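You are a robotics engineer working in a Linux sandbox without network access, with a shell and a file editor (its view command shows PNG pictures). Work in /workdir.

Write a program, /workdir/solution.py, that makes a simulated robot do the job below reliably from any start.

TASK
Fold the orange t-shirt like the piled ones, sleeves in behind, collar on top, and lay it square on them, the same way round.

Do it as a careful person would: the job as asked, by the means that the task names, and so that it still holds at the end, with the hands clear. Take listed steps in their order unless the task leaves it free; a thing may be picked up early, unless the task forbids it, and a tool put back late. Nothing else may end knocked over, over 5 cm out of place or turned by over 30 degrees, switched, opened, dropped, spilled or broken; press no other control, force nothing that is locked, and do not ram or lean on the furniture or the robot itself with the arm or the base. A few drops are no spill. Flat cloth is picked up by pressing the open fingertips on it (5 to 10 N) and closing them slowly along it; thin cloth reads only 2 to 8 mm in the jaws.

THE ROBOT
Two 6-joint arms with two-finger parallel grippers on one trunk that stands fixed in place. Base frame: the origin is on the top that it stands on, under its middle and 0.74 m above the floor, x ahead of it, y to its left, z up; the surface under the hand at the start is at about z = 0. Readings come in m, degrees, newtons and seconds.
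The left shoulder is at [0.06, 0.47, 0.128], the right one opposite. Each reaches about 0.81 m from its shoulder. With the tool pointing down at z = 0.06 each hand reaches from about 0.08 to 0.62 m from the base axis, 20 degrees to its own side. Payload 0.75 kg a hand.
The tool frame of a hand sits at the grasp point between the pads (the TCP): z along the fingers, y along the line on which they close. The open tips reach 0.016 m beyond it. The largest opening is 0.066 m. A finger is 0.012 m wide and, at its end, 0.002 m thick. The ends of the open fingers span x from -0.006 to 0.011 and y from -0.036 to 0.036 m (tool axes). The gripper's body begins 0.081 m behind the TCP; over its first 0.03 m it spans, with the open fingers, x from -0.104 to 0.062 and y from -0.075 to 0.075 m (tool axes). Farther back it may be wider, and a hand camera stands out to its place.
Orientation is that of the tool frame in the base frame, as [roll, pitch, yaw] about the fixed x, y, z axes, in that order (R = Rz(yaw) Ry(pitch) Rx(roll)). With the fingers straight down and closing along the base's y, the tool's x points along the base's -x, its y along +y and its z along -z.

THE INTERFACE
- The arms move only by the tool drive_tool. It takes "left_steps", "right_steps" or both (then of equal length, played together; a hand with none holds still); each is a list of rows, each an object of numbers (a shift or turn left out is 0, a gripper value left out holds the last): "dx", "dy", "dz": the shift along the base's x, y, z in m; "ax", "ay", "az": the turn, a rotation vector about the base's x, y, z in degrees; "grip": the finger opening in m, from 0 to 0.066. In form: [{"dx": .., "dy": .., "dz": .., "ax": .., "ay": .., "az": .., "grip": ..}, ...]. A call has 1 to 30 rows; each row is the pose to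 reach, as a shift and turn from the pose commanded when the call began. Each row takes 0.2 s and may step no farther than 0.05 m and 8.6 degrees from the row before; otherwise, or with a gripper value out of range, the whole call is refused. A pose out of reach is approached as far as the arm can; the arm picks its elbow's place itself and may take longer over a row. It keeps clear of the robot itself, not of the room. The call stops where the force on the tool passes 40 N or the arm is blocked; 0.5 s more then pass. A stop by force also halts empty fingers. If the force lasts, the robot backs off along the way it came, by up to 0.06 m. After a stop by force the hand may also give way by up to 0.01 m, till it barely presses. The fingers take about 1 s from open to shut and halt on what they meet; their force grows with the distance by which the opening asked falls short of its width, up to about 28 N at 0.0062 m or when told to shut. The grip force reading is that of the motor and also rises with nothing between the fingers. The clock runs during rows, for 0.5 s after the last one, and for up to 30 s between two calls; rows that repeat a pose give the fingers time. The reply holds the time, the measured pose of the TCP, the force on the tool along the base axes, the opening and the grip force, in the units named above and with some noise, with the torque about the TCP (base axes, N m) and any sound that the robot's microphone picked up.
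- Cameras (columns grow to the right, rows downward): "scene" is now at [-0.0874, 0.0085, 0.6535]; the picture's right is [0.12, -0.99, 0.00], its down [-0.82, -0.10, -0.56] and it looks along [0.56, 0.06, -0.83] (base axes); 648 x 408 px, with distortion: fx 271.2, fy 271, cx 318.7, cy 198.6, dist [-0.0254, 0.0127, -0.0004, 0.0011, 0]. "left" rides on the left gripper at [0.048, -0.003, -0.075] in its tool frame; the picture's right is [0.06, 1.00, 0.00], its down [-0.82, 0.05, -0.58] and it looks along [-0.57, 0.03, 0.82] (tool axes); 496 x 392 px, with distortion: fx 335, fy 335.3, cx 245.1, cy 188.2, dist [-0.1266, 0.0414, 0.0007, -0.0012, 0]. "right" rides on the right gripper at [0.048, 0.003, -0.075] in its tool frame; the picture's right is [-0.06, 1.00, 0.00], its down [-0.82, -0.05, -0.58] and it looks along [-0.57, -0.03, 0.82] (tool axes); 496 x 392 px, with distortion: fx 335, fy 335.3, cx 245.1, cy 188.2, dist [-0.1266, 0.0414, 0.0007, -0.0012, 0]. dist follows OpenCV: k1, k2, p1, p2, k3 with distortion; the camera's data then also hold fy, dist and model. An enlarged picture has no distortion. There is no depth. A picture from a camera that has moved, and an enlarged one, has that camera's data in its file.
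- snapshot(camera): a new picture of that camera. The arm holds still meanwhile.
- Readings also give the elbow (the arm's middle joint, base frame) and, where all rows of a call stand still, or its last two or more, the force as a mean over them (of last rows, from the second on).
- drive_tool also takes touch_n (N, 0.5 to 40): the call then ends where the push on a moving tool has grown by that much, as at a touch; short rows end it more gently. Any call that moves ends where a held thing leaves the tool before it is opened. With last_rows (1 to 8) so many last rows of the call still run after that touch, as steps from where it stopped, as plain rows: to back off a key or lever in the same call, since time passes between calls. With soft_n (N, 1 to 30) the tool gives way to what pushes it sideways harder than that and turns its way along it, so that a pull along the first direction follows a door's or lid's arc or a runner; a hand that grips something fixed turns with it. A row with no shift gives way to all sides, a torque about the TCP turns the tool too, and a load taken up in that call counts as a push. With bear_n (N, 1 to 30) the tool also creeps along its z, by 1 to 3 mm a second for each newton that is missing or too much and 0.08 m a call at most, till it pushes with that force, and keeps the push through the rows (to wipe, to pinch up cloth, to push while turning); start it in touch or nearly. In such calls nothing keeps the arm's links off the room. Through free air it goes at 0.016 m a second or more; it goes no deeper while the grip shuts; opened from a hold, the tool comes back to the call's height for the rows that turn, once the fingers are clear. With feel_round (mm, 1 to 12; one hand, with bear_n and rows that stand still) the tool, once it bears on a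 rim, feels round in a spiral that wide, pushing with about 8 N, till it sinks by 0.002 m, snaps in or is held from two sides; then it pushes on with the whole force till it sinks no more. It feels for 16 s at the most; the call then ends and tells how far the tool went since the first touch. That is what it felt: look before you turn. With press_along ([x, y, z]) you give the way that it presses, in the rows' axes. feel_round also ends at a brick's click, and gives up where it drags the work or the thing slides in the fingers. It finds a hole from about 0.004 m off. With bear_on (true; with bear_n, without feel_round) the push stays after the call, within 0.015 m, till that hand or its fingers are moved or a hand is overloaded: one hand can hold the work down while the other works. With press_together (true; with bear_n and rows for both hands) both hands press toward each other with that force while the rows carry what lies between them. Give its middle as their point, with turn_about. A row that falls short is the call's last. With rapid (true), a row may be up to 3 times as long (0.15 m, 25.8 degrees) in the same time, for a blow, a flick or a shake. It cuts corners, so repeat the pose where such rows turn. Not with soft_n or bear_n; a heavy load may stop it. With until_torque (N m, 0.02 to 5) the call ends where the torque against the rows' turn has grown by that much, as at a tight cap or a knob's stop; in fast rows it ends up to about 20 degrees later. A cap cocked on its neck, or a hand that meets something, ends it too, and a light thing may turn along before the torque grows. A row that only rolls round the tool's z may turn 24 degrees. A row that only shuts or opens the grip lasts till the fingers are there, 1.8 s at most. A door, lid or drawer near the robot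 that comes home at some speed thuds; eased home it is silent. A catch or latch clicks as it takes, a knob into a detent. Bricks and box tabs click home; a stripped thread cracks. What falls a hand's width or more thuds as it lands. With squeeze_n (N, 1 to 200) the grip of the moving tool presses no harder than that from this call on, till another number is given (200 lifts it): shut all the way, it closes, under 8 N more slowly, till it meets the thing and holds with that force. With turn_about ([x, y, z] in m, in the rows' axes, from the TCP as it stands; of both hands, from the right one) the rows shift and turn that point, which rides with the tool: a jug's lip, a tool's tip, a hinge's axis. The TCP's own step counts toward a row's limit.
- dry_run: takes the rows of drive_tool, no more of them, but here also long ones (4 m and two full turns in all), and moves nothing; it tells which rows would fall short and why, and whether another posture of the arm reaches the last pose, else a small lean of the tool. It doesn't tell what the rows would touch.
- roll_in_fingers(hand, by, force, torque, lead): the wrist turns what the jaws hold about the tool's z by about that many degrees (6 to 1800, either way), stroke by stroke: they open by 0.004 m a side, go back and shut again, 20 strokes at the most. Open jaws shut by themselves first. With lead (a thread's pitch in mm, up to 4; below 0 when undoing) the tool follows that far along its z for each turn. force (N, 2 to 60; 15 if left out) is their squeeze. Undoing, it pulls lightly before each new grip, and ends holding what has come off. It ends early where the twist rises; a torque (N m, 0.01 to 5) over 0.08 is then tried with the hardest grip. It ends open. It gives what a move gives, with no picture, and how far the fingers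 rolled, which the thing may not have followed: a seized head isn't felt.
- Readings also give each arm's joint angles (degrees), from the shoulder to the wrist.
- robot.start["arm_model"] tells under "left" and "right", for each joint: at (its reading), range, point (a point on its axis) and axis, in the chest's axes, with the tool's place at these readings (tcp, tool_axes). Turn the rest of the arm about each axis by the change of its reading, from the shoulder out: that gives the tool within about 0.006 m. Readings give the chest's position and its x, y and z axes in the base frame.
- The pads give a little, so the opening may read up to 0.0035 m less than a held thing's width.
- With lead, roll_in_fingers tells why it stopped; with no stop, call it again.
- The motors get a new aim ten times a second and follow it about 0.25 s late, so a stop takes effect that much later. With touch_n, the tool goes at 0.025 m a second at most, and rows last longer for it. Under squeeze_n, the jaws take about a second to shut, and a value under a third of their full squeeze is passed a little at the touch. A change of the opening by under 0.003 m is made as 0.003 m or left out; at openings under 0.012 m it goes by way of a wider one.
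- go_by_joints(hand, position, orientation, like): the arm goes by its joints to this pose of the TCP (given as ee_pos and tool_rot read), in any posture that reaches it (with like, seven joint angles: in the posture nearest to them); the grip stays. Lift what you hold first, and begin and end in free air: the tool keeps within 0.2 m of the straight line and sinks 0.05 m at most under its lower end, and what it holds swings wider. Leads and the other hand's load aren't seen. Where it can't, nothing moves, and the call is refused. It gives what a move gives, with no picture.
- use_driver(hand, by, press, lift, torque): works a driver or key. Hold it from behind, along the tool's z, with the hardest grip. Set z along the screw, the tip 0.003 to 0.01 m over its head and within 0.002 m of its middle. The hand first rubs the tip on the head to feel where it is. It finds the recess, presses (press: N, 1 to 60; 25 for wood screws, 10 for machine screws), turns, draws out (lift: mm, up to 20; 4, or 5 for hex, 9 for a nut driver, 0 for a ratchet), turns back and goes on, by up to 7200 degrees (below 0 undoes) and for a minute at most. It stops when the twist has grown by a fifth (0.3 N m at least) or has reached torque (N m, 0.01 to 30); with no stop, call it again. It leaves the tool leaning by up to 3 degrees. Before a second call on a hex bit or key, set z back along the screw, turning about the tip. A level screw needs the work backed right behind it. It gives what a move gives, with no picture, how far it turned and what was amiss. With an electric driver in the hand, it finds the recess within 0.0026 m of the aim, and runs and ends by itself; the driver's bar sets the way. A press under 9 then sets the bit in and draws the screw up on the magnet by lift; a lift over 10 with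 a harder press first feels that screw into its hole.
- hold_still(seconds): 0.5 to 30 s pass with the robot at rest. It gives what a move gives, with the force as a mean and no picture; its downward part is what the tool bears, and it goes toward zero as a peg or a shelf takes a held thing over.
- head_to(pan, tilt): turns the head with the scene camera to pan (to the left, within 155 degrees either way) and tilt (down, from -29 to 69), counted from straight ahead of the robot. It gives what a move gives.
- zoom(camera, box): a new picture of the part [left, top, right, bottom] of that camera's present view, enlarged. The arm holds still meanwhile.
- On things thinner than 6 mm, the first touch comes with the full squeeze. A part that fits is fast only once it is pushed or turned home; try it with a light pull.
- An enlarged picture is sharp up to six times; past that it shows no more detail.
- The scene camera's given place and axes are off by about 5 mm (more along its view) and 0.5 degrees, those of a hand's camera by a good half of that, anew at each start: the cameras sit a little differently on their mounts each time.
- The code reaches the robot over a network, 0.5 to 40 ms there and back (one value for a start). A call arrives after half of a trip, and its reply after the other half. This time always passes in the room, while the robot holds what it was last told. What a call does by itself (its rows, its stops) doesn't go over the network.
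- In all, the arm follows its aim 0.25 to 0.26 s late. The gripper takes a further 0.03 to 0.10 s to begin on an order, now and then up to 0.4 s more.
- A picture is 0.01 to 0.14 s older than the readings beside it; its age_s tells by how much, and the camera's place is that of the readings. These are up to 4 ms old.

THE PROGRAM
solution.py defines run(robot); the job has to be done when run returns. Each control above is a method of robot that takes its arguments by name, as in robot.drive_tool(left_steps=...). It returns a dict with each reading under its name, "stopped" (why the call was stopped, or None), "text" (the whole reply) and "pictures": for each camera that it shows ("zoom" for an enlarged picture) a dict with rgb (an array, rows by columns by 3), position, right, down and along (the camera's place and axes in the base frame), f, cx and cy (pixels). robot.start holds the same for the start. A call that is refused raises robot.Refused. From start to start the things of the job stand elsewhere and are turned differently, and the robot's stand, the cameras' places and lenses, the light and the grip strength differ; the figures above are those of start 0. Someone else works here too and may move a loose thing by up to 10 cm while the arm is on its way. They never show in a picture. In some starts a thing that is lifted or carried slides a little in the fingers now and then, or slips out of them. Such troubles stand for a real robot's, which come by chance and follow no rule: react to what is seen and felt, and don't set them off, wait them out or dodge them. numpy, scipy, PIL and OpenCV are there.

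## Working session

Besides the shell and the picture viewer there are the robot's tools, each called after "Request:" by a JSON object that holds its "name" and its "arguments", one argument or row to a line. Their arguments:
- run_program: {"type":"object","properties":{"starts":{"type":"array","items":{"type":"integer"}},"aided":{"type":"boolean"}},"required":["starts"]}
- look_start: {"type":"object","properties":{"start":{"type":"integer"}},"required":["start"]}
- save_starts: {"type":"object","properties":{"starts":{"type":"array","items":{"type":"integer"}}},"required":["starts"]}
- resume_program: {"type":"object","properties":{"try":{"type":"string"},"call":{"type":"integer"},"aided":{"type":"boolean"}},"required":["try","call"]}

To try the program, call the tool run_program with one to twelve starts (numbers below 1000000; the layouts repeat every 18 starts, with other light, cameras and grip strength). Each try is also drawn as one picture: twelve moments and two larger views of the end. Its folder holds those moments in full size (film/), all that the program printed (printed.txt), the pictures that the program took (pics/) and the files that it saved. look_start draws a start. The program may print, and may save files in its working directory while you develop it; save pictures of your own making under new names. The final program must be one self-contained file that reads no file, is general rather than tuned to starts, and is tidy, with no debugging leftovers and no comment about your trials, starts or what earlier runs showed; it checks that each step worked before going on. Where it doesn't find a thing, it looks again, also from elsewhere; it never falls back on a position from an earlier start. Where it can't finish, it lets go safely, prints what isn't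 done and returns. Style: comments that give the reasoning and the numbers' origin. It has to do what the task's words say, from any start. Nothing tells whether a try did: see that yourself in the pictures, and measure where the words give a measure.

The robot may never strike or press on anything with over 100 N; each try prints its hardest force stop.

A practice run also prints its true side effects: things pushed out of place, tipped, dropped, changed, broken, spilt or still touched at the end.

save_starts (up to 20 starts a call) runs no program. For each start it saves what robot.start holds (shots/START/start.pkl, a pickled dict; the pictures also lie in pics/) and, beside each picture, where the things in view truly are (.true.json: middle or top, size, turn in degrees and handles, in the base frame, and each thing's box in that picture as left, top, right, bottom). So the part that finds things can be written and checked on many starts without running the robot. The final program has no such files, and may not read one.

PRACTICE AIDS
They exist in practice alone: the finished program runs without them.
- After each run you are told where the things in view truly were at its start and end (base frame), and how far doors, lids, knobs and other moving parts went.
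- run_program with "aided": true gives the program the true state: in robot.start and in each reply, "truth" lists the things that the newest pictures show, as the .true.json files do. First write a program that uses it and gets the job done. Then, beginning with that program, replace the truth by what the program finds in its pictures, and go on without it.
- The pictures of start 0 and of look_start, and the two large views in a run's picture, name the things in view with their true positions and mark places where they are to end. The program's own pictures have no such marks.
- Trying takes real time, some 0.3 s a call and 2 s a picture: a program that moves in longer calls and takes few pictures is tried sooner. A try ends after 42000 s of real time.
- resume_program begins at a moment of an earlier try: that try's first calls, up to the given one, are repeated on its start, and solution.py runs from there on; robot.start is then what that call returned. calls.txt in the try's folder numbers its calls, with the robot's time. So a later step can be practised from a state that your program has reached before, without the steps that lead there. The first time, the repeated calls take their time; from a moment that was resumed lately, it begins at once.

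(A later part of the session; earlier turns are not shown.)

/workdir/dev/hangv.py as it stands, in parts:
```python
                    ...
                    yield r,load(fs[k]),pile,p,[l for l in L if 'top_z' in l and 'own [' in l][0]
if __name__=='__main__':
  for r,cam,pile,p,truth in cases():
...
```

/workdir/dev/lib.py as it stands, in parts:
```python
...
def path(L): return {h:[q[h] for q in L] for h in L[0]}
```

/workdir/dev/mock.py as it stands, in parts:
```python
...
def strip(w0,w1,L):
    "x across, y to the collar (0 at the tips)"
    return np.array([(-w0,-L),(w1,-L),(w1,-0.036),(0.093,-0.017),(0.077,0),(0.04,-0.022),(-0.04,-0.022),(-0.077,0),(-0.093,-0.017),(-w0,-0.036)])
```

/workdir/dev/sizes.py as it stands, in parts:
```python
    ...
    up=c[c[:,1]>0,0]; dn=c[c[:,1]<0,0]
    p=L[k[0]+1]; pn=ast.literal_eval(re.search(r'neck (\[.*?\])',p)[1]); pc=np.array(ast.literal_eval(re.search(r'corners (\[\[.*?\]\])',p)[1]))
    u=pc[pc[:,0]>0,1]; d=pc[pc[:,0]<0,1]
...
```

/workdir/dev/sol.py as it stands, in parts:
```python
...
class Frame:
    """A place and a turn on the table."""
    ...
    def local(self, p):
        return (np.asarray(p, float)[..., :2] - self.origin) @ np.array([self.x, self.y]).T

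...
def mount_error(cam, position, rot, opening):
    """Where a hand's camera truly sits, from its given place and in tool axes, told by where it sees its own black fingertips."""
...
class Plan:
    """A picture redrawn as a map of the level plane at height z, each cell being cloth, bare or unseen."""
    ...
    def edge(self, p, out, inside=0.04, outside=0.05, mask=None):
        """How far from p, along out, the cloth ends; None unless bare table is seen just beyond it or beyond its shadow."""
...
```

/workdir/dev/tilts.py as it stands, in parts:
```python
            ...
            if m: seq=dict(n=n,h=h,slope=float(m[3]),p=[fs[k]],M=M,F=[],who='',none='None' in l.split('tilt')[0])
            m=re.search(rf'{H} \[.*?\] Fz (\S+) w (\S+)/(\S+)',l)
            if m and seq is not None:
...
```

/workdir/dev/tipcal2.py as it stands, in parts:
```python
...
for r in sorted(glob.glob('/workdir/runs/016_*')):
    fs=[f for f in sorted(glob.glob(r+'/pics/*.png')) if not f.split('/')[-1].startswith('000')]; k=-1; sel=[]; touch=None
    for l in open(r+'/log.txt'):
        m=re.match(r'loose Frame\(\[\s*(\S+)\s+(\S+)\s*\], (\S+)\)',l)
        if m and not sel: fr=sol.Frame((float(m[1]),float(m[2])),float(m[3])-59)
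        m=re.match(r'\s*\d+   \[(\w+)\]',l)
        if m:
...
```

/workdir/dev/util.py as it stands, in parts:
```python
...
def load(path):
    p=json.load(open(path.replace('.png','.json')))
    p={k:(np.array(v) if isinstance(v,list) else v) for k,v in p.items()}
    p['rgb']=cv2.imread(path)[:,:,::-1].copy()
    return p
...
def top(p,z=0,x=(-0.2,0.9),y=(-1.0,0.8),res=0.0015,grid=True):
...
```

View /workdir/view/g.png

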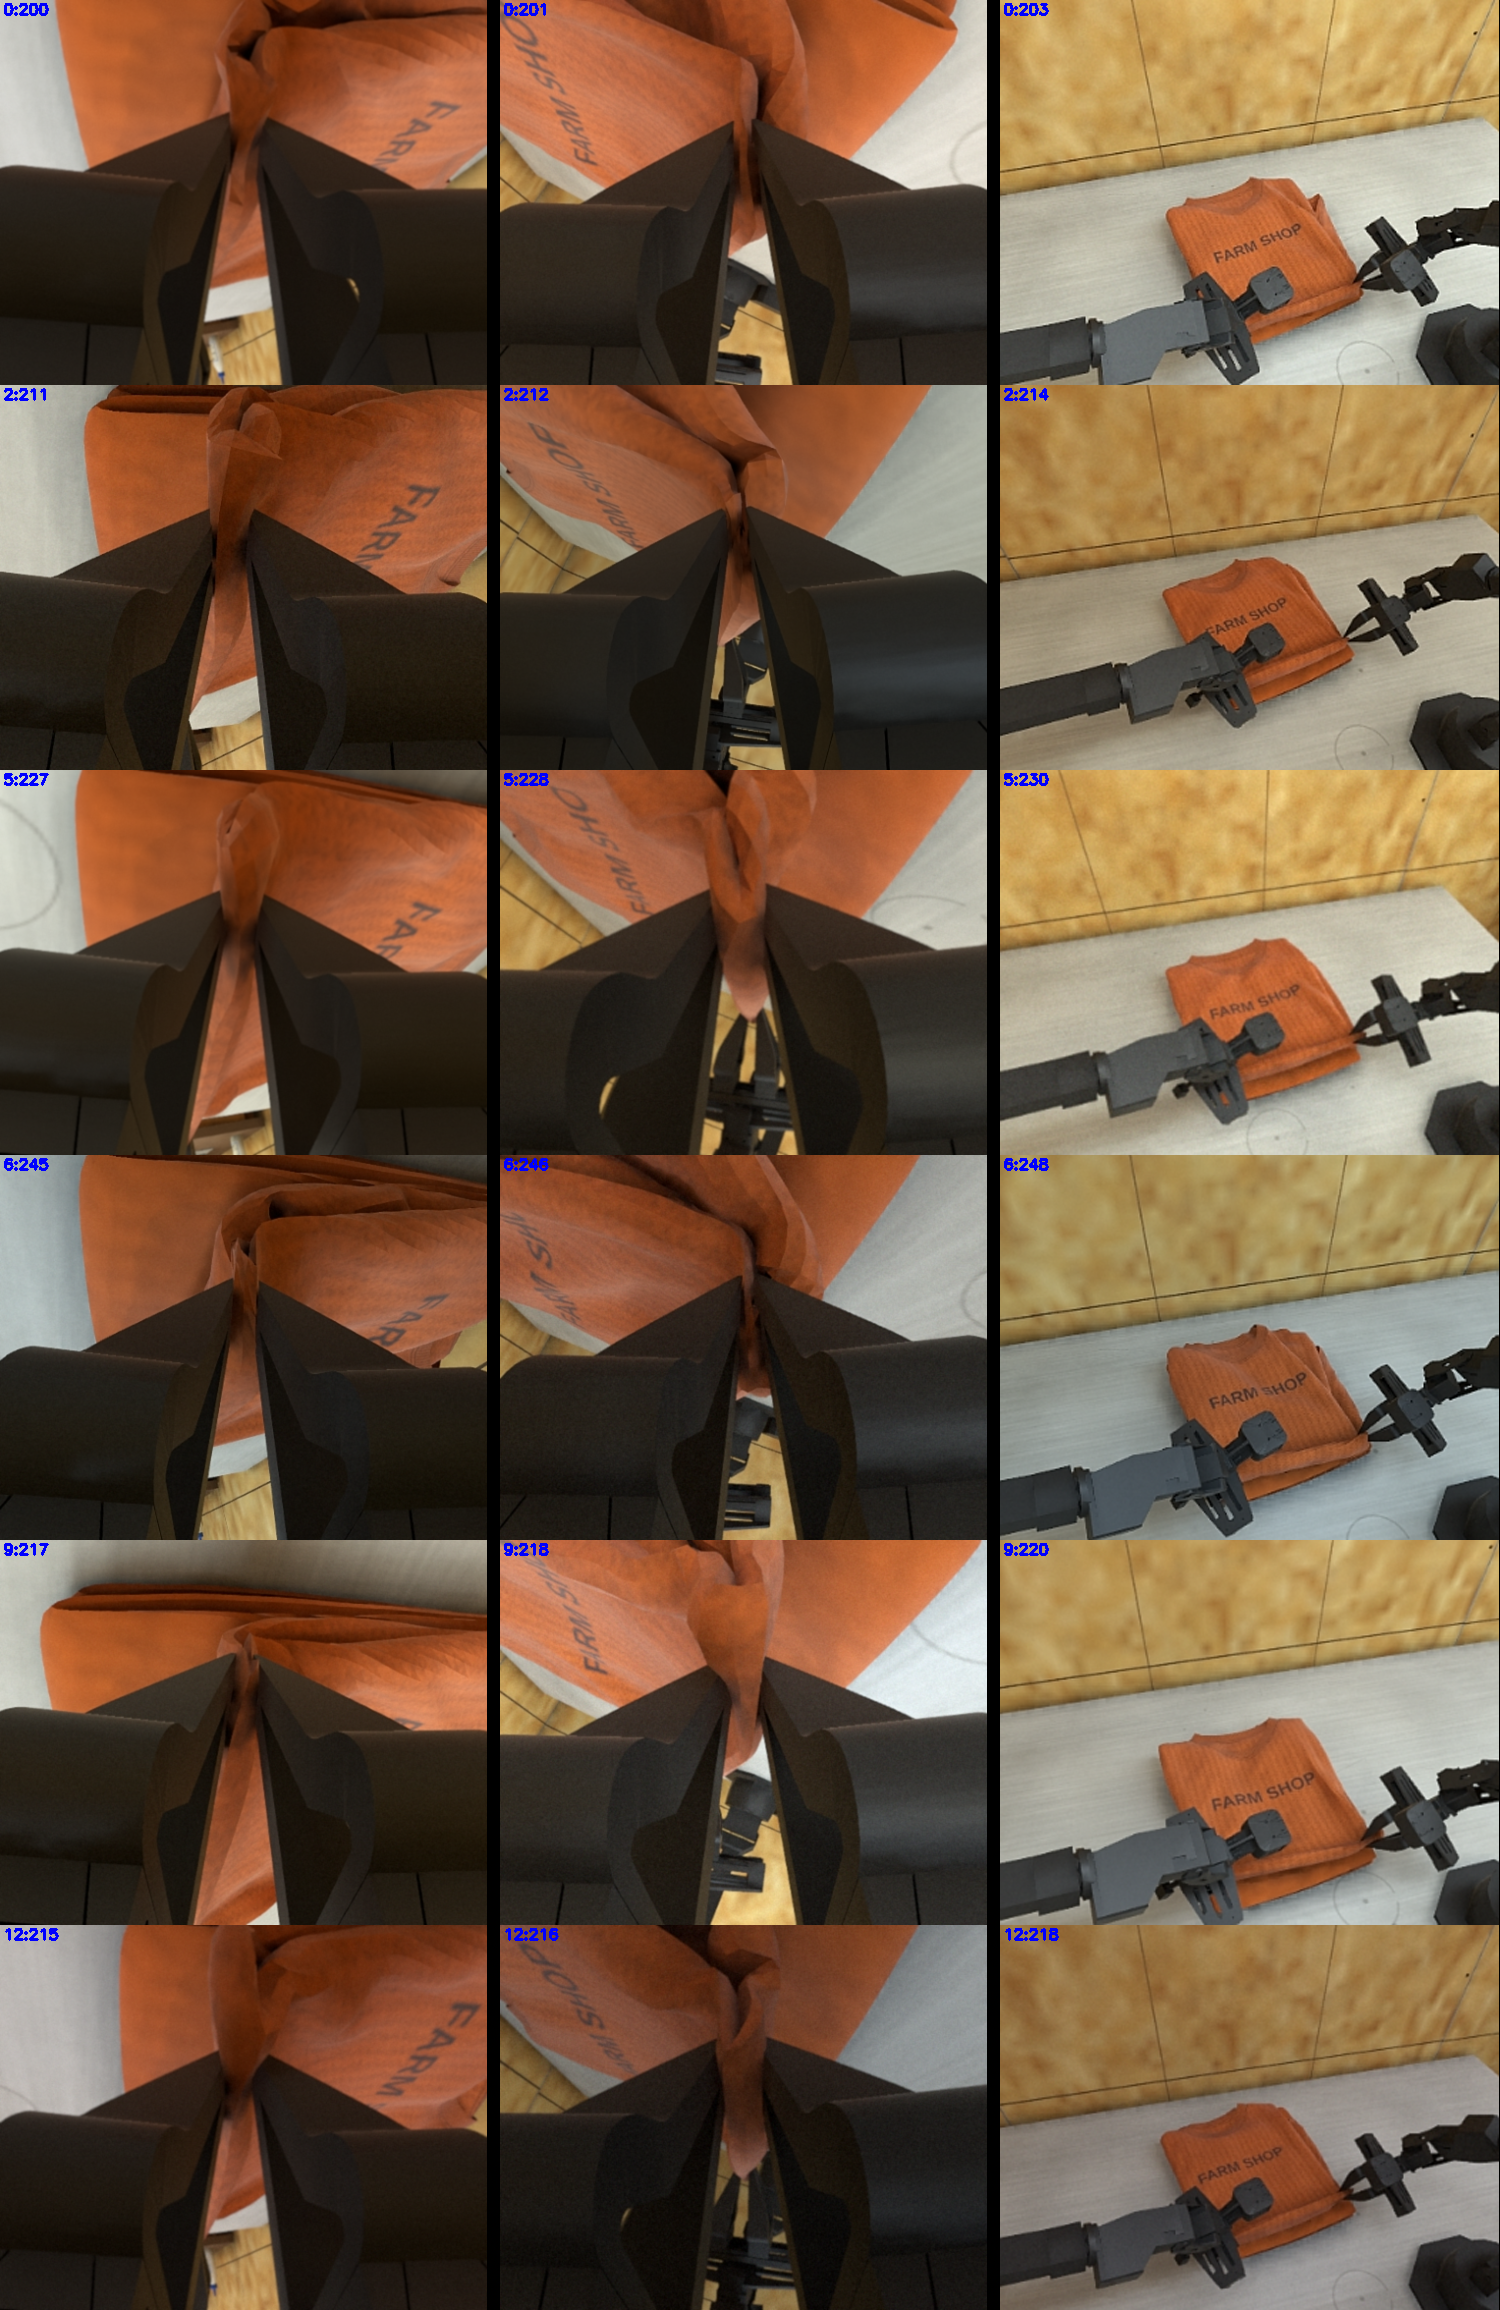

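```bash
cd /workdir; cat dev/util.py; cat dev/held.py; sed -n 196,232p runs/019_start0/log.txt | cut -c1-220; cat runs/019_start0/pics/192_right.json; sed -n '/def place/,/self.grasp/p' dev/sol_017.py
```

```text
import cv2,numpy as np,json,pickle
def load(path):
    p=json.load(open(path.replace('.png','.json')))
    p={k:(np.array(v) if isinstance(v,list) else v) for k,v in p.items()}
    p['rgb']=cv2.imread(path)[:,:,::-1].copy()
    return p
def project(p,P):
    d=np.asarray(P,float)-p['position']
    z=d@p['along']; z=np.where(z>1e-3,z,np.nan)
    x=d@p['right']/z; y=d@p['down']/z
    if 'dist' in p:
        k1,k2,p1,p2,k3=p['dist']; r=x*x+y*y; s=1+k1*r+k2*r*r+k3*r**3
        x,y=x*s+2*p1*x*y+p2*(r+2*x*x), y*s+p1*(r+2*y*y)+2*p2*x*y
    return np.stack([p['f']*x+p['cx'],p.get('fy',p['f'])*y+p['cy']],-1)
def top(p,z=0,x=(-0.2,0.9),y=(-1.0,0.8),res=0.0015,grid=True):
    xs=np.arange(x[1],x[0],-res); ys=np.arange(y[1],y[0],-res)
    X,Y=np.meshgrid(xs,ys,indexing='ij')
    uv=np.nan_to_num(project(p,np.stack([X,Y,np.full_like(X,z)],-1)),nan=-10).astype(np.float32)
    im=cv2.remap(p['rgb'],uv[...,0],uv[...,1],cv2.INTER_CUBIC)[:,:,::-1].copy()
    if grid:
        o=im.copy()
        for gx in np.arange(np.ceil(x[0]*10)/10,x[1],0.1):
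            r=int(round((x[1]-gx)/res)); cv2.line(o,(0,r),(im.shape[1],r),(255,0,0),1); cv2.putText(im,f'{gx:.1f}',(2,r-2),0,0.4,(255,0,0),1); cv2.putText(o,f'{gx:.1f}',(2,r-2),0,0.4,(255,0,0),1)
        for gy in np.arange(np.ceil(y[0]*10)/10,y[1],0.1):
            c=int(round((y[1]-gy)/res)); cv2.line(o,(c,0),(c,im.shape[0]),(255,0,0),1); cv2.putText(im,f'{gy:.1f}',(c+2,12),0,0.4,(255,0,0),1); cv2.putText(o,f'{gy:.1f}',(c+2,12),0,0.4,(255,0,0),1)
        im=cv2.addWeighted(im,0.75,o,0.25,0)
    return im
import sys,glob,re
sys.path.insert(0,'/workdir/dev')
from util import *
# held.py runno starts|all cols res x0 x1 y0 y1 step : top view of the scene picture that a 'side' line follows, in that step
no=sys.argv[1]; runs=sorted(glob.glob(f'/workdir/runs/{no}_*'),key=lambda r:int(re.findall(r'start(\d+)',r)[0]))
if sys.argv[2]!='all': runs=[r for r in runs if re.findall(r'start(\d+)',r)[0] in sys.argv[2].split(',')]
cols=int(sys.argv[3]); res,x0,x1,y0,y1=map(float,sys.argv[4:9]); ims=[]
for r in runs:
    L=open(r+'/log.txt').read().split('\n'); fs=[f for f in sorted(glob.glob(r+'/pics/*_scene.png')) if not f.split('/')[-1].startswith('000')]
    k=-1
    for i,l in enumerate(L):
        if '[scene]' in l:
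            k+=1
            if re.search(sys.argv[9],L[i-1]) and (len(sys.argv)>10 or L[i+1].startswith('  side')):
                im=top(load(fs[k]),0.008,(x0,x1),(y0,y1),res); cv2.putText(im,re.findall(r'start(\d+)',r)[0]+':'+fs[k].split('/')[-1][:3],(30,34),0,0.6,(255,0,0),2); ims.append(im)
while len(ims)%cols: ims.append(np.zeros_like(ims[0]))
cv2.imwrite('/workdir/view/t.png',np.vstack([np.hstack(ims[i:i+cols]) for i in range(0,len(ims),cols)]))
158   [scene]
pile Frame([ 0.378 -0.16 ], 9.5) 1.0 top Frame([ 0.375 -0.16 ], 9.3) []
160   [scene]
Shape Frame([0.315 0.26 ], 12.9) length 0.345 widths 0.291 0.287 collar->low 0.137 ->high 0.155 notch 0.018 area 0.095
   TRUE {'top_z': 0.041, 'neck': [0.274, 0.416, 0.002], 'corners': [[0.389, 0.439, 0.026], [0.142, 0.373, 0.02], [0.211, 0.074, 0.016], [0.475, 0.131, 0.017]], 'own_corners': [[0.309, 0.402, 0.007], [0.188, 0.343, 0.009]
161 grasp.aim              t=209.0 (5739s) L [484 125 146] Fz -1.6 w 65.7/0 | R [156  13 140] Fz 1.0 w 65.5/0 
162   [scene]
163   [left]
  far left None 0.001
164   [right]
  far right None 0.03
165 grasp.aim              t=210.3 (5745s) L [471 131  56] Fz -0.3 w 65.7/0 | R [197  32  61] Fz 1.0 w 65.5/0 
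166   [left]
  aim left near -0.001 tilt 0.6 along None
167   [right]
  aim right near -0.007 tilt 4.0 along None
168 grasp.touch_down       t=211.6 (5761s) L [451 130  54] Fz 1.0 w 49.7/0 | R [240  59  42] Fz 0.1 w 49.7/0 
169 grasp.touch_down       t=212.6 (5797s) L [447 131  26] Fz 0.8 w 49.7/0 | R [240  64  27] Fz 2.0 w 49.5/0 
170 touch_down.bear        t=213.9 (5862s) L [447 131  23] Fz 14.0 w 48.8/0 | R [240  65  20] Fz 9.1 w 50.0/1 
171 touch_down.bear        t=215.0 (5908s) L [447 131  23] Fz 8.7 w 49.3/0 | R [240  65  20] Fz 9.8 w 50.0/1 
172 place.grasp            t=216.4 (5968s) L [447 131  24] Fz 11.9 w 6.1/28 | R [236  67  20] Fz 8.5 w 5.0/28 
173   [left]
174   [right]
  lean {'left': np.float64(7.877087495683342), 'right': np.float64(23.86170972464228)} 0.21204629539935482
175 place.carry            t=219.4 (6089s) L [447 181 378] Fz -1.7 w 5.8/28 | R [230 119 360] Fz -0.8 w 4.3/28 
177   [scene]
pile Frame([ 0.378 -0.16 ], 9.5) 1.0 top Frame([ 0.374 -0.16 ], 9.4) []
178 place.carry            t=225.9 (6342s) L [507 -18 387] Fz -1.2 w 5.8/28 | R [ 548 -255  416] Fz 0.0 w 4.1/28 
179   [scene]
180 place.carry            t=230.7 (6611s) L [231 -61 119] Fz -0.2 w 5.6/28 | R [ 268 -301  119] Fz 0.5 w 4.1/29 
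181   [left]
182   [right]
  foot {'left': array([0.004, 0.003, 0.003, 0.003, 0.003]), 'right': array([ 0.008,  0.008,  0.008,  0.007,  0.006, -0.   ])}
183 place.carry            t=232.1 (6706s) L [192 -71  79] Fz 2.4 w 5.6/28 | R [ 230 -307   74] Fz 3.0 w 4.3/29 
184   [scene]
185   [left]
186   [right]
{"position": [0.1676, 0.0339, 0.067], "right": [-0.3354, 0.9261, 0.1728], "down": [0.5145, 0.0264, 0.8571], "along": [0.7892, 0.3764, -0.4853], "f": 335.0, "cx": 245.1, "cy": 188.2, "fy": 335.3, "dist": [-0.1266, 0.0414, 0.0007, -0.0012, 0], "model": "radial", "age_s": 0.046}    def place(self):
        """Lift the packet by its folded end and lay it over onto the pile, collar first, which turns its front up."""
        arms = self.arms
        self.find_pile()
        pile = self.top_shirt
        shape = self.packet(103)
        frame, deep, margin = shape.frame, P['deep'], P['margin']
        apart = np.interp(margin, (0.03, 0.045, 0.06, 0.075), (10, 16, 22, 28))
        sign = {'left': 1, 'right': -1}
        grips = {}
        for h in HANDS:
            # The grippers' long sides face each other, so the hands lean apart. Turned a little, both do so nearer to their shoulders.
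            yaw = frame.angle + 90 + sign[h] * 90 + P['askew']
            y = shape.corner(sign[h])
            grips[h] = Grip(frame.world((shape.side(sign[h], y + 0.04) - sign[h] * margin, y)), -frame.y,
                            leaned(pointing(yaw), apart if h == 'left' else max(apart, 24), yaw), shape.outward(sign[h]), margin, deep, P['fold_tilt'])
        self.grasp(grips)
```

```bash
cd /workdir; cat > dev/marg.py <<'EOF'
import sys,glob,re,ast
sys.path.insert(0,'/workdir/dev')
from util import *
import sol
from scipy.spatial.transform import Rotation as R
# marg.py runno : finger-to-side distances at the foot grasp, from far / near / after pictures and truth
def toolrot(cam,h):
    s=1 if h=='left' else -1
    M=np.array([[0.06*s,1,0],[-0.82,0.05*s,-0.58],[-0.57,0.03*s,0.82]]); 
    rot=R.align_vectors(np.array([cam['right'],cam['down'],cam['along']]),M)[0]
    return rot,cam['position']-rot.apply([0.048,-0.003*s,-0.075])
def pics(r):
    L=open(r+'/log.txt').read().split('\n'); fs=[f for f in sorted(glob.glob(r+'/pics/*.png')) if not f.split('/')[-1].startswith('000')]
    k=-1; out={}
    for i,l in enumerate(L):
        if re.match(r'\s*\d+   \[(\w+)\]',l): k+=1; out[i]=fs[k]
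    return L,out
if __name__=='__main__':
  rows=[]
  for no in sys.argv[1:]:
   for r in sorted(glob.glob(f'/workdir/runs/{no}_*'),key=lambda r:int(re.findall(r'start(\d+)',r)[0])):
    L,F=pics(r); g=[i for i,l in enumerate(L) if 'place.grasp' in l]
    if not g: continue
    g=g[-1]; sh=[i for i,l in enumerate(L[:g]) if l.startswith('Shape')][-1]
    m=re.search(r'Frame\(\[\s*(\S+)\s+(\S+)\s*\], (\S+)\)',L[sh]); fr=sol.Frame((float(m[1]),float(m[2])),float(m[3]))
    t=ast.literal_eval(L[sh+1].split('TRUE')[1].strip()); c=fr.local(np.array(t['corners'])); foot=c[c[:,1]<0]
    txt=f"{no} {re.findall(r'start(.*)',r)[0]:3s}"; ims=[]
    for h,s in(('left',1),('right',-1)):
        seq=[F[i] for i in F if sh<i<=g+2 and h in F[i]][-3:]
        c0=load(r+f'/pics/000_{h}.png'); ro,po=toolrot(c0,h); mt=sol.mount_error(c0,po,ro,0.066)
        cams=[load(f) for f in seq]
        for cam in cams: cam['tool']=toolrot(cam,h); cam['position']=cam['position']+cam['tool'][0].apply(mt)
        rot,pos=cams[2]['tool']; fin=pos+rot.apply(sol.CORNER)
        res=[]
        for cam,z in((cams[0],0.006),(cams[1],0.006),(cams[1],fin[2]+0.003),(cams[2],fin[2]+0.001)):
            pl=sol.Plan(cam,z,fin[:2]-0.14,fin[:2]+0.14,0.001)
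            e=[pl.edge(fin[:2]+d*fr.y,s*fr.x,0.04,0.09) for d in (0.02,0.03,0.04)]; e=[x for x in e if x is not None]
            res.append(np.median(e) if e else np.nan)
            if z!=0.006 or cam is cams[0]:
                im=top(cam,z,(fin[0]-0.08,fin[0]+0.08),(fin[1]-0.06,fin[1]+0.1),0.0008,False)[:200,:200]; cv2.circle(im,(125,100),3,(255,0,0),-1); ims.append(im)
        tr=s*((foot[:,0].max() if s>0 else foot[:,0].min())-fr.local(fin)[0])
        txt+=f' | {h[0]} far/near/nearz/after '+' '.join(f'{v*1000:4.0f}' for v in res)+f' true-read {tr*1000:4.0f} fz {fin[2]*1000:3.0f} w '+re.findall(r'w (\S+)/',L[g])[0 if s>0 else -1]
    p=[l for l in L if 'top_z' in l and 'own [' in l][0]; pc=np.array(ast.literal_eval(re.search(r'corners (\[\[.*?\]\])',p)[1])); d=pc[pc[:,0]<0,1]; u=pc[pc[:,0]>0,1]
    print(txt,f'| foot {d.min():.3f} {d.max():.3f} sh {u.min():.3f} {u.max():.3f}')
    cv2.putText(ims[0],txt[:7],(3,14),0,0.5,(255,0,0),2); rows.append(np.hstack(ims))
  cv2.imwrite('/workdir/view/t.png',np.vstack([np.hstack(rows[i:i+2]) for i in range(0,len(rows)-1,2)]))
EOF
python dev/marg.py 017; python dev/marg.py 019
```

```text
017 0   | l far/near/nearz/after   19   21   22   21 true-read   31 fz   8 w 7.7 | r far/near/nearz/after   31   20   21   15 true-read   25 fz   4 w 5.6 | foot -0.142 0.149 sh -0.150 0.126
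017 1   | l far/near/nearz/after   39   40   41  nan true-read   34 fz   8 w 8.1 | r far/near/nearz/after   31   34   38   33 true-read   33 fz   7 w 8.1 | foot -0.143 0.138 sh -0.152 0.157
017 2   | l far/near/nearz/after   17  nan  nan  nan true-read   13 fz   9 w 7.8 | r far/near/nearz/after   31   36   36   32 true-read   34 fz   3 w 7.2 | foot -0.155 0.129 sh -0.137 0.154
017 4   | l far/near/nearz/after   20   20   22   20 true-read   16 fz   6 w 5.2 | r far/near/nearz/after   58   54   61  nan true-read   55 fz  11 w 7.0 | foot -0.147 0.102 sh -0.178 0.109
017 6   | l far/near/nearz/after   54  nan  nan  nan true-read   59 fz  10 w 6.1 | r far/near/nearz/after   66   55   58   39 true-read   43 fz   6 w 6.1 | foot -0.099 0.143 sh -0.170 0.155
017 8   | l far/near/nearz/after   68  nan  nan  nan true-read   62 fz   5 w 5.4 | r far/near/nearz/after   67   67   67  nan true-read   69 fz   4 w 8.0 | foot -0.139 0.140 sh -0.133 0.153
017 10  | l far/near/nearz/after  nan  nan  nan   17 true-read   15 fz   3 w 4.1 | r far/near/nearz/after   59   69   71  nan true-read   65 fz   7 w 8.4 | foot -0.179 0.104 sh -0.147 0.125
017 12  | l far/near/nearz/after   51   53   55  nan true-read   50 fz   9 w 6.7 | r far/near/nearz/after   49   53   52  nan true-read   53 fz   2 w 7.0 | foot -0.148 0.151 sh -0.129 0.153
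017 14  | l far/near/nearz/after   40   36   36  nan true-read   35 fz   7 w 6.5 | r far/near/nearz/after   35   32   38  nan true-read   30 fz  11 w 7.2 | foot -0.138 0.144 sh -0.137 0.156
017 17  | l far/near/nearz/after   50   51   52  nan true-read   49 fz   9 w 8.7 | r far/near/nearz/after   56   50   63  nan true-read   49 fz  19 w 7.2 | foot -0.144 0.133 sh -0.144 0.125
017 33  | l far/near/nearz/after  nan  nan  nan  nan true-read   27 fz   9 w 6.1 | r far/near/nearz/after   67   60   66  nan true-read   51 fz   9 w 9.7 | foot -0.112 0.114 sh -0.164 0.142
017 45  | l far/near/nearz/after   73  nan  nan  nan true-read   74 fz   3 w 7.5 | r far/near/nearz/after   63   67   73  nan true-read   67 fz  10 w 6.2 | foot -0.134 0.126 sh -0.132 0.113
019 0   | l far/near/nearz/after   17   17   20  nan true-read   24 fz   8 w 6.1 | r far/near/nearz/after   25   17   17   10 true-read   23 fz   3 w 5.0 | foot -0.128 0.132 sh -0.202 0.129
019 2   | l far/near/nearz/after   24   27   28  nan true-read   22 fz   8 w 6.4 | r far/near/nearz/after    9   13   13   13 true-read   10 fz   2 w 7.2 | foot -0.133 0.154 sh -0.127 0.164
019 3   | l far/near/nearz/after   22   22   25   24 true-read   18 fz  10 w 6.9 | r far/near/nearz/after   23   31   41  nan true-read   31 fz  13 w 8.3 | foot -0.144 0.125 sh -0.136 0.151
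019 5   | l far/near/nearz/after   36   35   35  nan true-read   32 fz   7 w 7.8 | r far/near/nearz/after   14   24   28   30 true-read   26 fz   7 w 7.6 | foot -0.142 0.144 sh -0.124 0.159
019 6   | l far/near/nearz/after   11   13   16   17 true-read   15 fz  10 w 6.8 | r far/near/nearz/after   34   22   19   12 true-read   10 fz   0 w 3.4 | foot -0.116 0.133 sh -0.181 0.118
019 7   | l far/near/nearz/after   13   15   16   23 true-read    6 fz   7 w 7.7 | r far/near/nearz/after   23   18   20   17 true-read   23 fz   5 w 8.8 | foot -0.139 0.130 sh -0.159 0.159
019 9   | l far/near/nearz/after    7    5    5    6 true-read   10 fz   4 w 6.6 | r far/near/nearz/after   24   27   34   32 true-read   31 fz  10 w 6.8 | foot -0.158 0.100 sh -0.149 0.140
019 11  | l far/near/nearz/after   22  nan  nan  nan true-read   23 fz   7 w 6.8 | r far/near/nearz/after   14   21   27   25 true-read   22 fz   9 w 7.7 | foot -0.142 0.140 sh -0.137 0.158
019 12  | l far/near/nearz/after   28  nan  nan  nan true-read   27 fz  11 w 7.3 | r far/near/nearz/after   17   24   23   17 true-read   21 fz   1 w 8.1 | foot -0.126 0.144 sh -0.122 0.163
019 13  | l far/near/nearz/after   30  nan   30  nan true-read   28 fz   7 w 6.8 | r far/near/nearz/after   26   22   20   16 true-read   28 fz  -0 w 6.0 | foot -0.124 0.147 sh -0.146 0.151
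019 15  | l far/near/nearz/after  nan   10   13   22 true-read   -4 fz  10 w 8.0 | r far/near/nearz/after   36   30   34   29 true-read   29 fz  10 w 6.3 | foot -0.147 0.128 sh -0.131 0.159
019 16  | l far/near/nearz/after   12   18   19  nan true-read   24 fz   8 w 7.4 | r far/near/nearz/after   46   38   42   33 true-read   31 fz   7 w 7.4 | foot -0.123 0.131 sh -0.151 0.129
```

View /workdir/view/t.png

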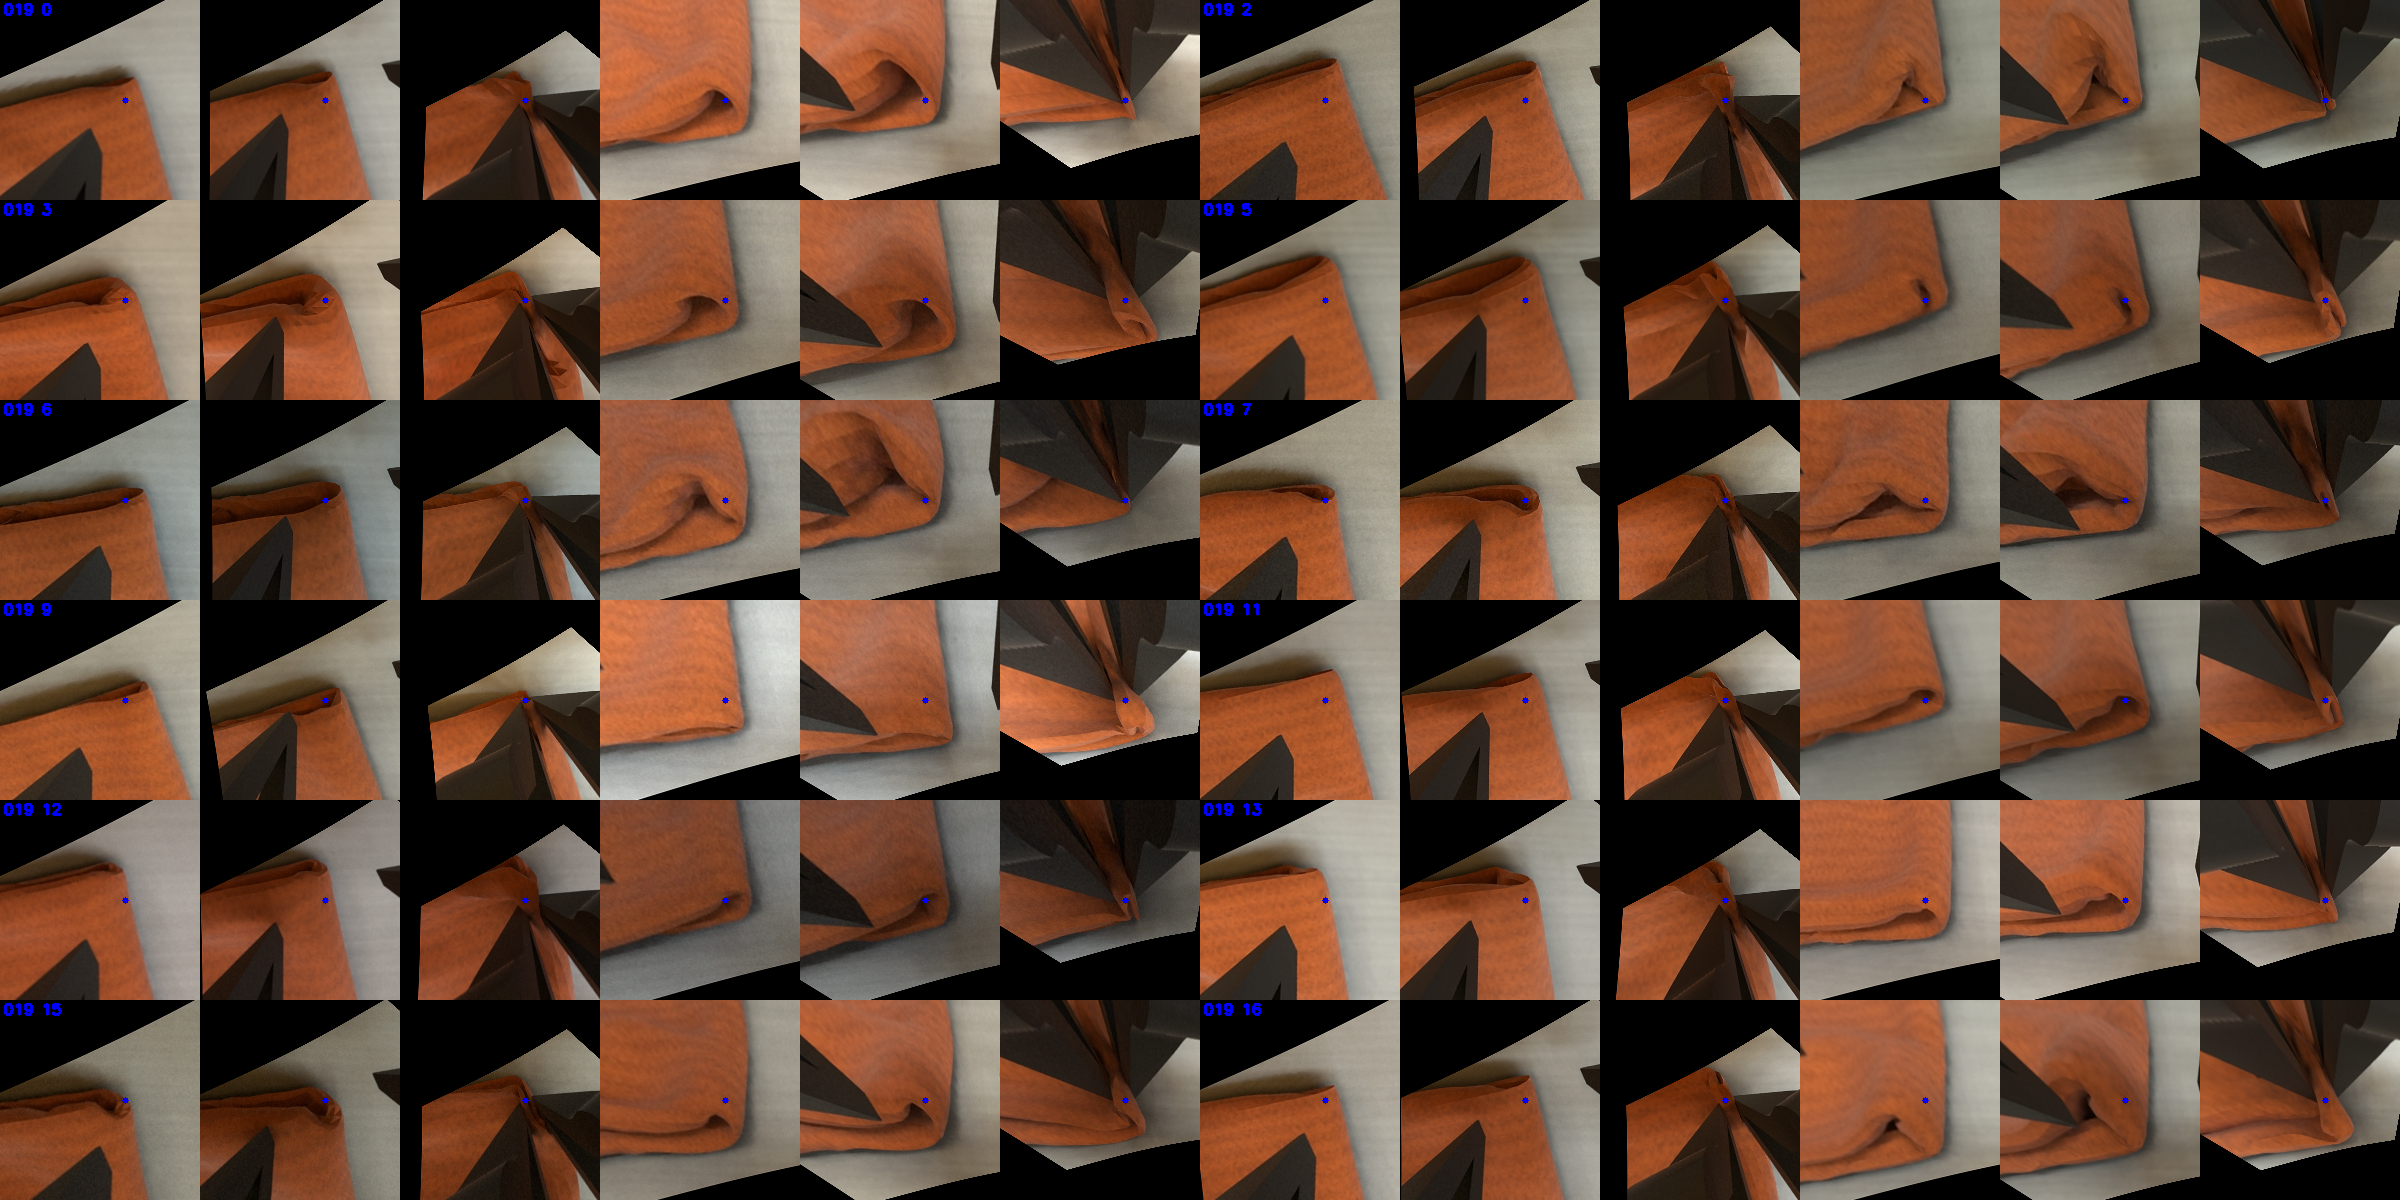

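```bash
cd /workdir; for s in 0 6 7 16 2 3 5 9 11 12 13 15; do echo "== $s $(grep 'strays' runs/019_start$s/log.txt | sed 's/.*\]//')"; grep -B22 'halve.grasp' runs/019_start$s/log.txt | grep -E 'Shape' | tail -1; grep 'halve.grasp\|halve.carry' runs/019_start$s/log.txt | sed 's/.*s) //' ; done; python dev/ph.py 019 0,6,7,16,9,11,12,5 480 'halve.carry|halve.release|release.park' 'scene' 170,40,500,330 1>/dev/null; python dev/ph.py 019 0,6,7,16,9,11,12,5 480 'halve.carry' 'scene' 170,40,520,330 0 4
```

```text
== 0  4.8
Shape Frame([0.324 0.288], -3.4) length 0.677 widths 0.266 0.276 collar->low 0.123 ->high 0.143 notch 0.018 area 0.181
L [195 -28  20] Fz 9.0 w 3.2/28 | R [416 -56  22] Fz 7.2 w 3.1/28 
L [ 191 -199  426] Fz -0.9 w 3.2/28 | R [ 415 -236  435] Fz -2.1 w 2.9/28 
L [167  76  80] Fz -0.3 w 3.2/28 | R [384  68  80] Fz -0.9 w 2.9/28 
L [174 112  43] Fz -0.7 w 3.2/28 | R [396 109  39] Fz 0.5 w 2.9/28 
== 6  5.7
Shape Frame([0.329 0.291], -2.9) length 0.678 widths 0.274 0.266 collar->low 0.145 ->high 0.129 notch 0.018 area 0.182
L [198 -29  22] Fz 8.9 w 3.0/33 | R [423 -54  24] Fz 9.3 w 3.8/33 
L [ 199 -202  426] Fz -1.5 w 3.0/33 | R [ 420 -236  436] Fz -2.1 w 3.8/34 
L [163  67  82] Fz -0.3 w 3.0/32 | R [386  61  81] Fz -0.7 w 3.8/33 
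L [173  96  42] Fz 0.5 w 3.0/33 | R [396 101  38] Fz 1.1 w 3.8/33 
== 7  4.6
Shape Frame([0.326 0.284], -3.6) length 0.651 widths 0.276 0.286 collar->low 0.101 ->high 0.176 notch 0.014 area 0.182
L [197 -22  19] Fz 9.1 w 3.6/24 | R [412 -41  23] Fz 8.8 w 4.1/24 
L [ 186 -201  426] Fz -1.4 w 3.6/24 | R [ 408 -234  440] Fz -1.6 w 3.4/24 
L [177  64  81] Fz -0.3 w 3.4/24 | R [383  50  77] Fz -1.6 w 3.2/24 
L [180  93  41] Fz -0.4 w 3.4/24 | R [394  89  38] Fz 0.5 w 3.4/24 
== 16  4.9
Shape Frame([0.325 0.279], -2.6) length 0.640 widths 0.287 0.284 collar->low 0.110 ->high 0.177 notch 0.011 area 0.184
L [187 -14  21] Fz 6.8 w 3.1/33 | R [418 -34  21] Fz 10.6 w 2.7/33 
L [ 187 -200  426] Fz -1.5 w 3.1/33 | R [ 415 -233  431] Fz -0.8 w 2.3/33 
L [156  68  82] Fz -0.4 w 3.1/33 | R [385  62  83] Fz -0.1 w 2.3/33 
L [164 118  43] Fz 0.5 w 3.1/33 | R [393 116  35] Fz 0.7 w 2.3/33 
== 2  -1.1
Shape Frame([0.326 0.285], -3.9) length 0.691 widths 0.272 0.280 collar->low 0.136 ->high 0.136 notch 0.020 area 0.188
L [202 -43  17] Fz 6.4 w 3.2/33 | R [419 -55  17] Fz 7.2 w 3.5/33 
L [ 194 -200  426] Fz -2.1 w 3.0/32 | R [ 416 -238  436] Fz -2.3 w 3.4/33 
L [209  78  79] Fz -1.3 w 2.9/33 | R [414  46  80] Fz 0.2 w 3.0/33 
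L [217  96  45] Fz 0.4 w 2.9/33 | R [434  71  38] Fz 0.3 w 3.0/33 
== 3  -2.6
Shape Frame([0.329 0.27 ], -3.6) length 0.630 widths 0.266 0.274 collar->low 0.153 ->high 0.113 notch 0.015 area 0.170
L [202 -40  23] Fz 8.1 w 2.9/33 | R [418 -39  17] Fz 9.1 w 3.1/33 
L [ 195 -200  427] Fz -0.8 w 2.9/33 | R [ 411 -236  439] Fz -2.1 w 2.9/33 
L [217  86  79] Fz -1.2 w 2.9/33 | R [419  48  78] Fz -0.6 w 2.9/33 
L [226 116  42] Fz -0.7 w 2.9/32 | R [437  89  37] Fz 1.4 w 2.9/33 
== 5  -0.5
Shape Frame([0.322 0.285], -4.0) length 0.675 widths 0.282 0.275 collar->low 0.137 ->high 0.145 notch 0.017 area 0.186
L [188 -35  18] Fz 9.8 w 3.8/23 | R [402 -57  15] Fz 8.7 w 3.8/23 
L [ 177 -200  423] Fz -1.5 w 3.6/23 | R [ 396 -234  437] Fz -1.6 w 3.8/23 
L [194  79  83] Fz -0.8 w 3.6/23 | R [400  48  78] Fz -0.7 w 3.8/23 
L [199  94  52] Fz 1.4 w 3.6/23 | R [411  73  39] Fz 0.3 w 3.8/23 
== 9  -3.5
Shape Frame([0.328 0.281], -2.8) length 0.683 widths 0.270 0.279 collar->low 0.123 ->high 0.146 notch 0.020 area 0.184
L [189 -69  17] Fz 7.6 w 3.2/26 | R [418 -50  19] Fz 7.3 w 3.0/26 
L [ 190 -204  426] Fz -1.3 w 3.2/26 | R [ 417 -233  438] Fz -1.6 w 2.9/26 
L [213  99  80] Fz -0.3 w 3.1/26 | R [426  57  78] Fz -0.3 w 2.9/25 
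L [219 122  44] Fz -0.5 w 3.1/26 | R [442  90  38] Fz 1.2 w 2.9/26 
== 11  4.4
Shape Frame([0.326 0.265], -3.6) length 0.624 widths 0.277 0.275 collar->low 0.159 ->high 0.118 notch 0.015 area 0.172
L [196 -35  16] Fz 8.7 w 3.7/31 | R [431 -54  18] Fz 7.9 w 3.7/31 
L [ 189 -202  428] Fz -0.6 w 3.7/31 | R [ 428 -237  433] Fz -1.8 w 3.7/31 
L [173  63  81] Fz -0.9 w 3.7/31 | R [402  54  83] Fz -0.5 w 3.7/31 
L [181  80  47] Fz 0.2 w 3.7/31 | R [410  75  40] Fz 0.7 w 3.7/31 
== 12  5.8
Shape Frame([0.326 0.287], -4.4) length 0.687 widths 0.272 0.276 collar->low 0.144 ->high 0.128 notch 0.027 area 0.183
L [210 -33  23] Fz 7.8 w 3.5/33 | R [430 -53  14] Fz 8.8 w 3.5/33 
L [ 202 -197  426] Fz -1.5 w 3.5/33 | R [ 422 -237  437] Fz -2.3 w 3.5/34 
L [183  62  80] Fz -0.7 w 3.5/33 | R [397  53  80] Fz -0.5 w 3.2/33 
L [188  85  43] Fz 0.2 w 3.5/33 | R [408  82  37] Fz 1.0 w 3.2/33 
== 13  2.2
Shape Frame([0.326 0.291], -4.3) length 0.680 widths 0.280 0.275 collar->low 0.135 ->high 0.145 notch 0.027 area 0.183
L [208 -30  22] Fz 9.7 w 3.2/33 | R [402 -49  18] Fz 6.2 w 3.1/33 
L [ 199 -201  428] Fz -0.5 w 2.7/33 | R [ 397 -234  437] Fz -2.4 w 3.1/33 
L [198  44  76] Fz -1.2 w 2.6/33 | R [388  22  80] Fz -0.7 w 3.1/33 
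L [203  72  42] Fz -0.6 w 2.6/33 | R [398  59  38] Fz 0.5 w 3.1/33 
== 15  3.4
Shape Frame([0.331 0.28 ], -3.4) length 0.650 widths 0.275 0.279 collar->low 0.137 ->high 0.138 notch 0.014 area 0.180
L [202 -26  20] Fz 9.0 w 3.6/33 | R [422 -40  23] Fz 6.6 w 3.8/33 
L [ 195 -200  430] Fz -1.3 w 3.6/33 | R [ 416 -236  437] Fz -1.7 w 3.4/33 
L [189  63  76] Fz -0.7 w 3.4/33 | R [398  48  80] Fz -0.4 w 3.4/33 
L [186 102  43] Fz -0.9 w 3.4/33 | R [412  96  41] Fz 1.4 w 3.4/33 
```

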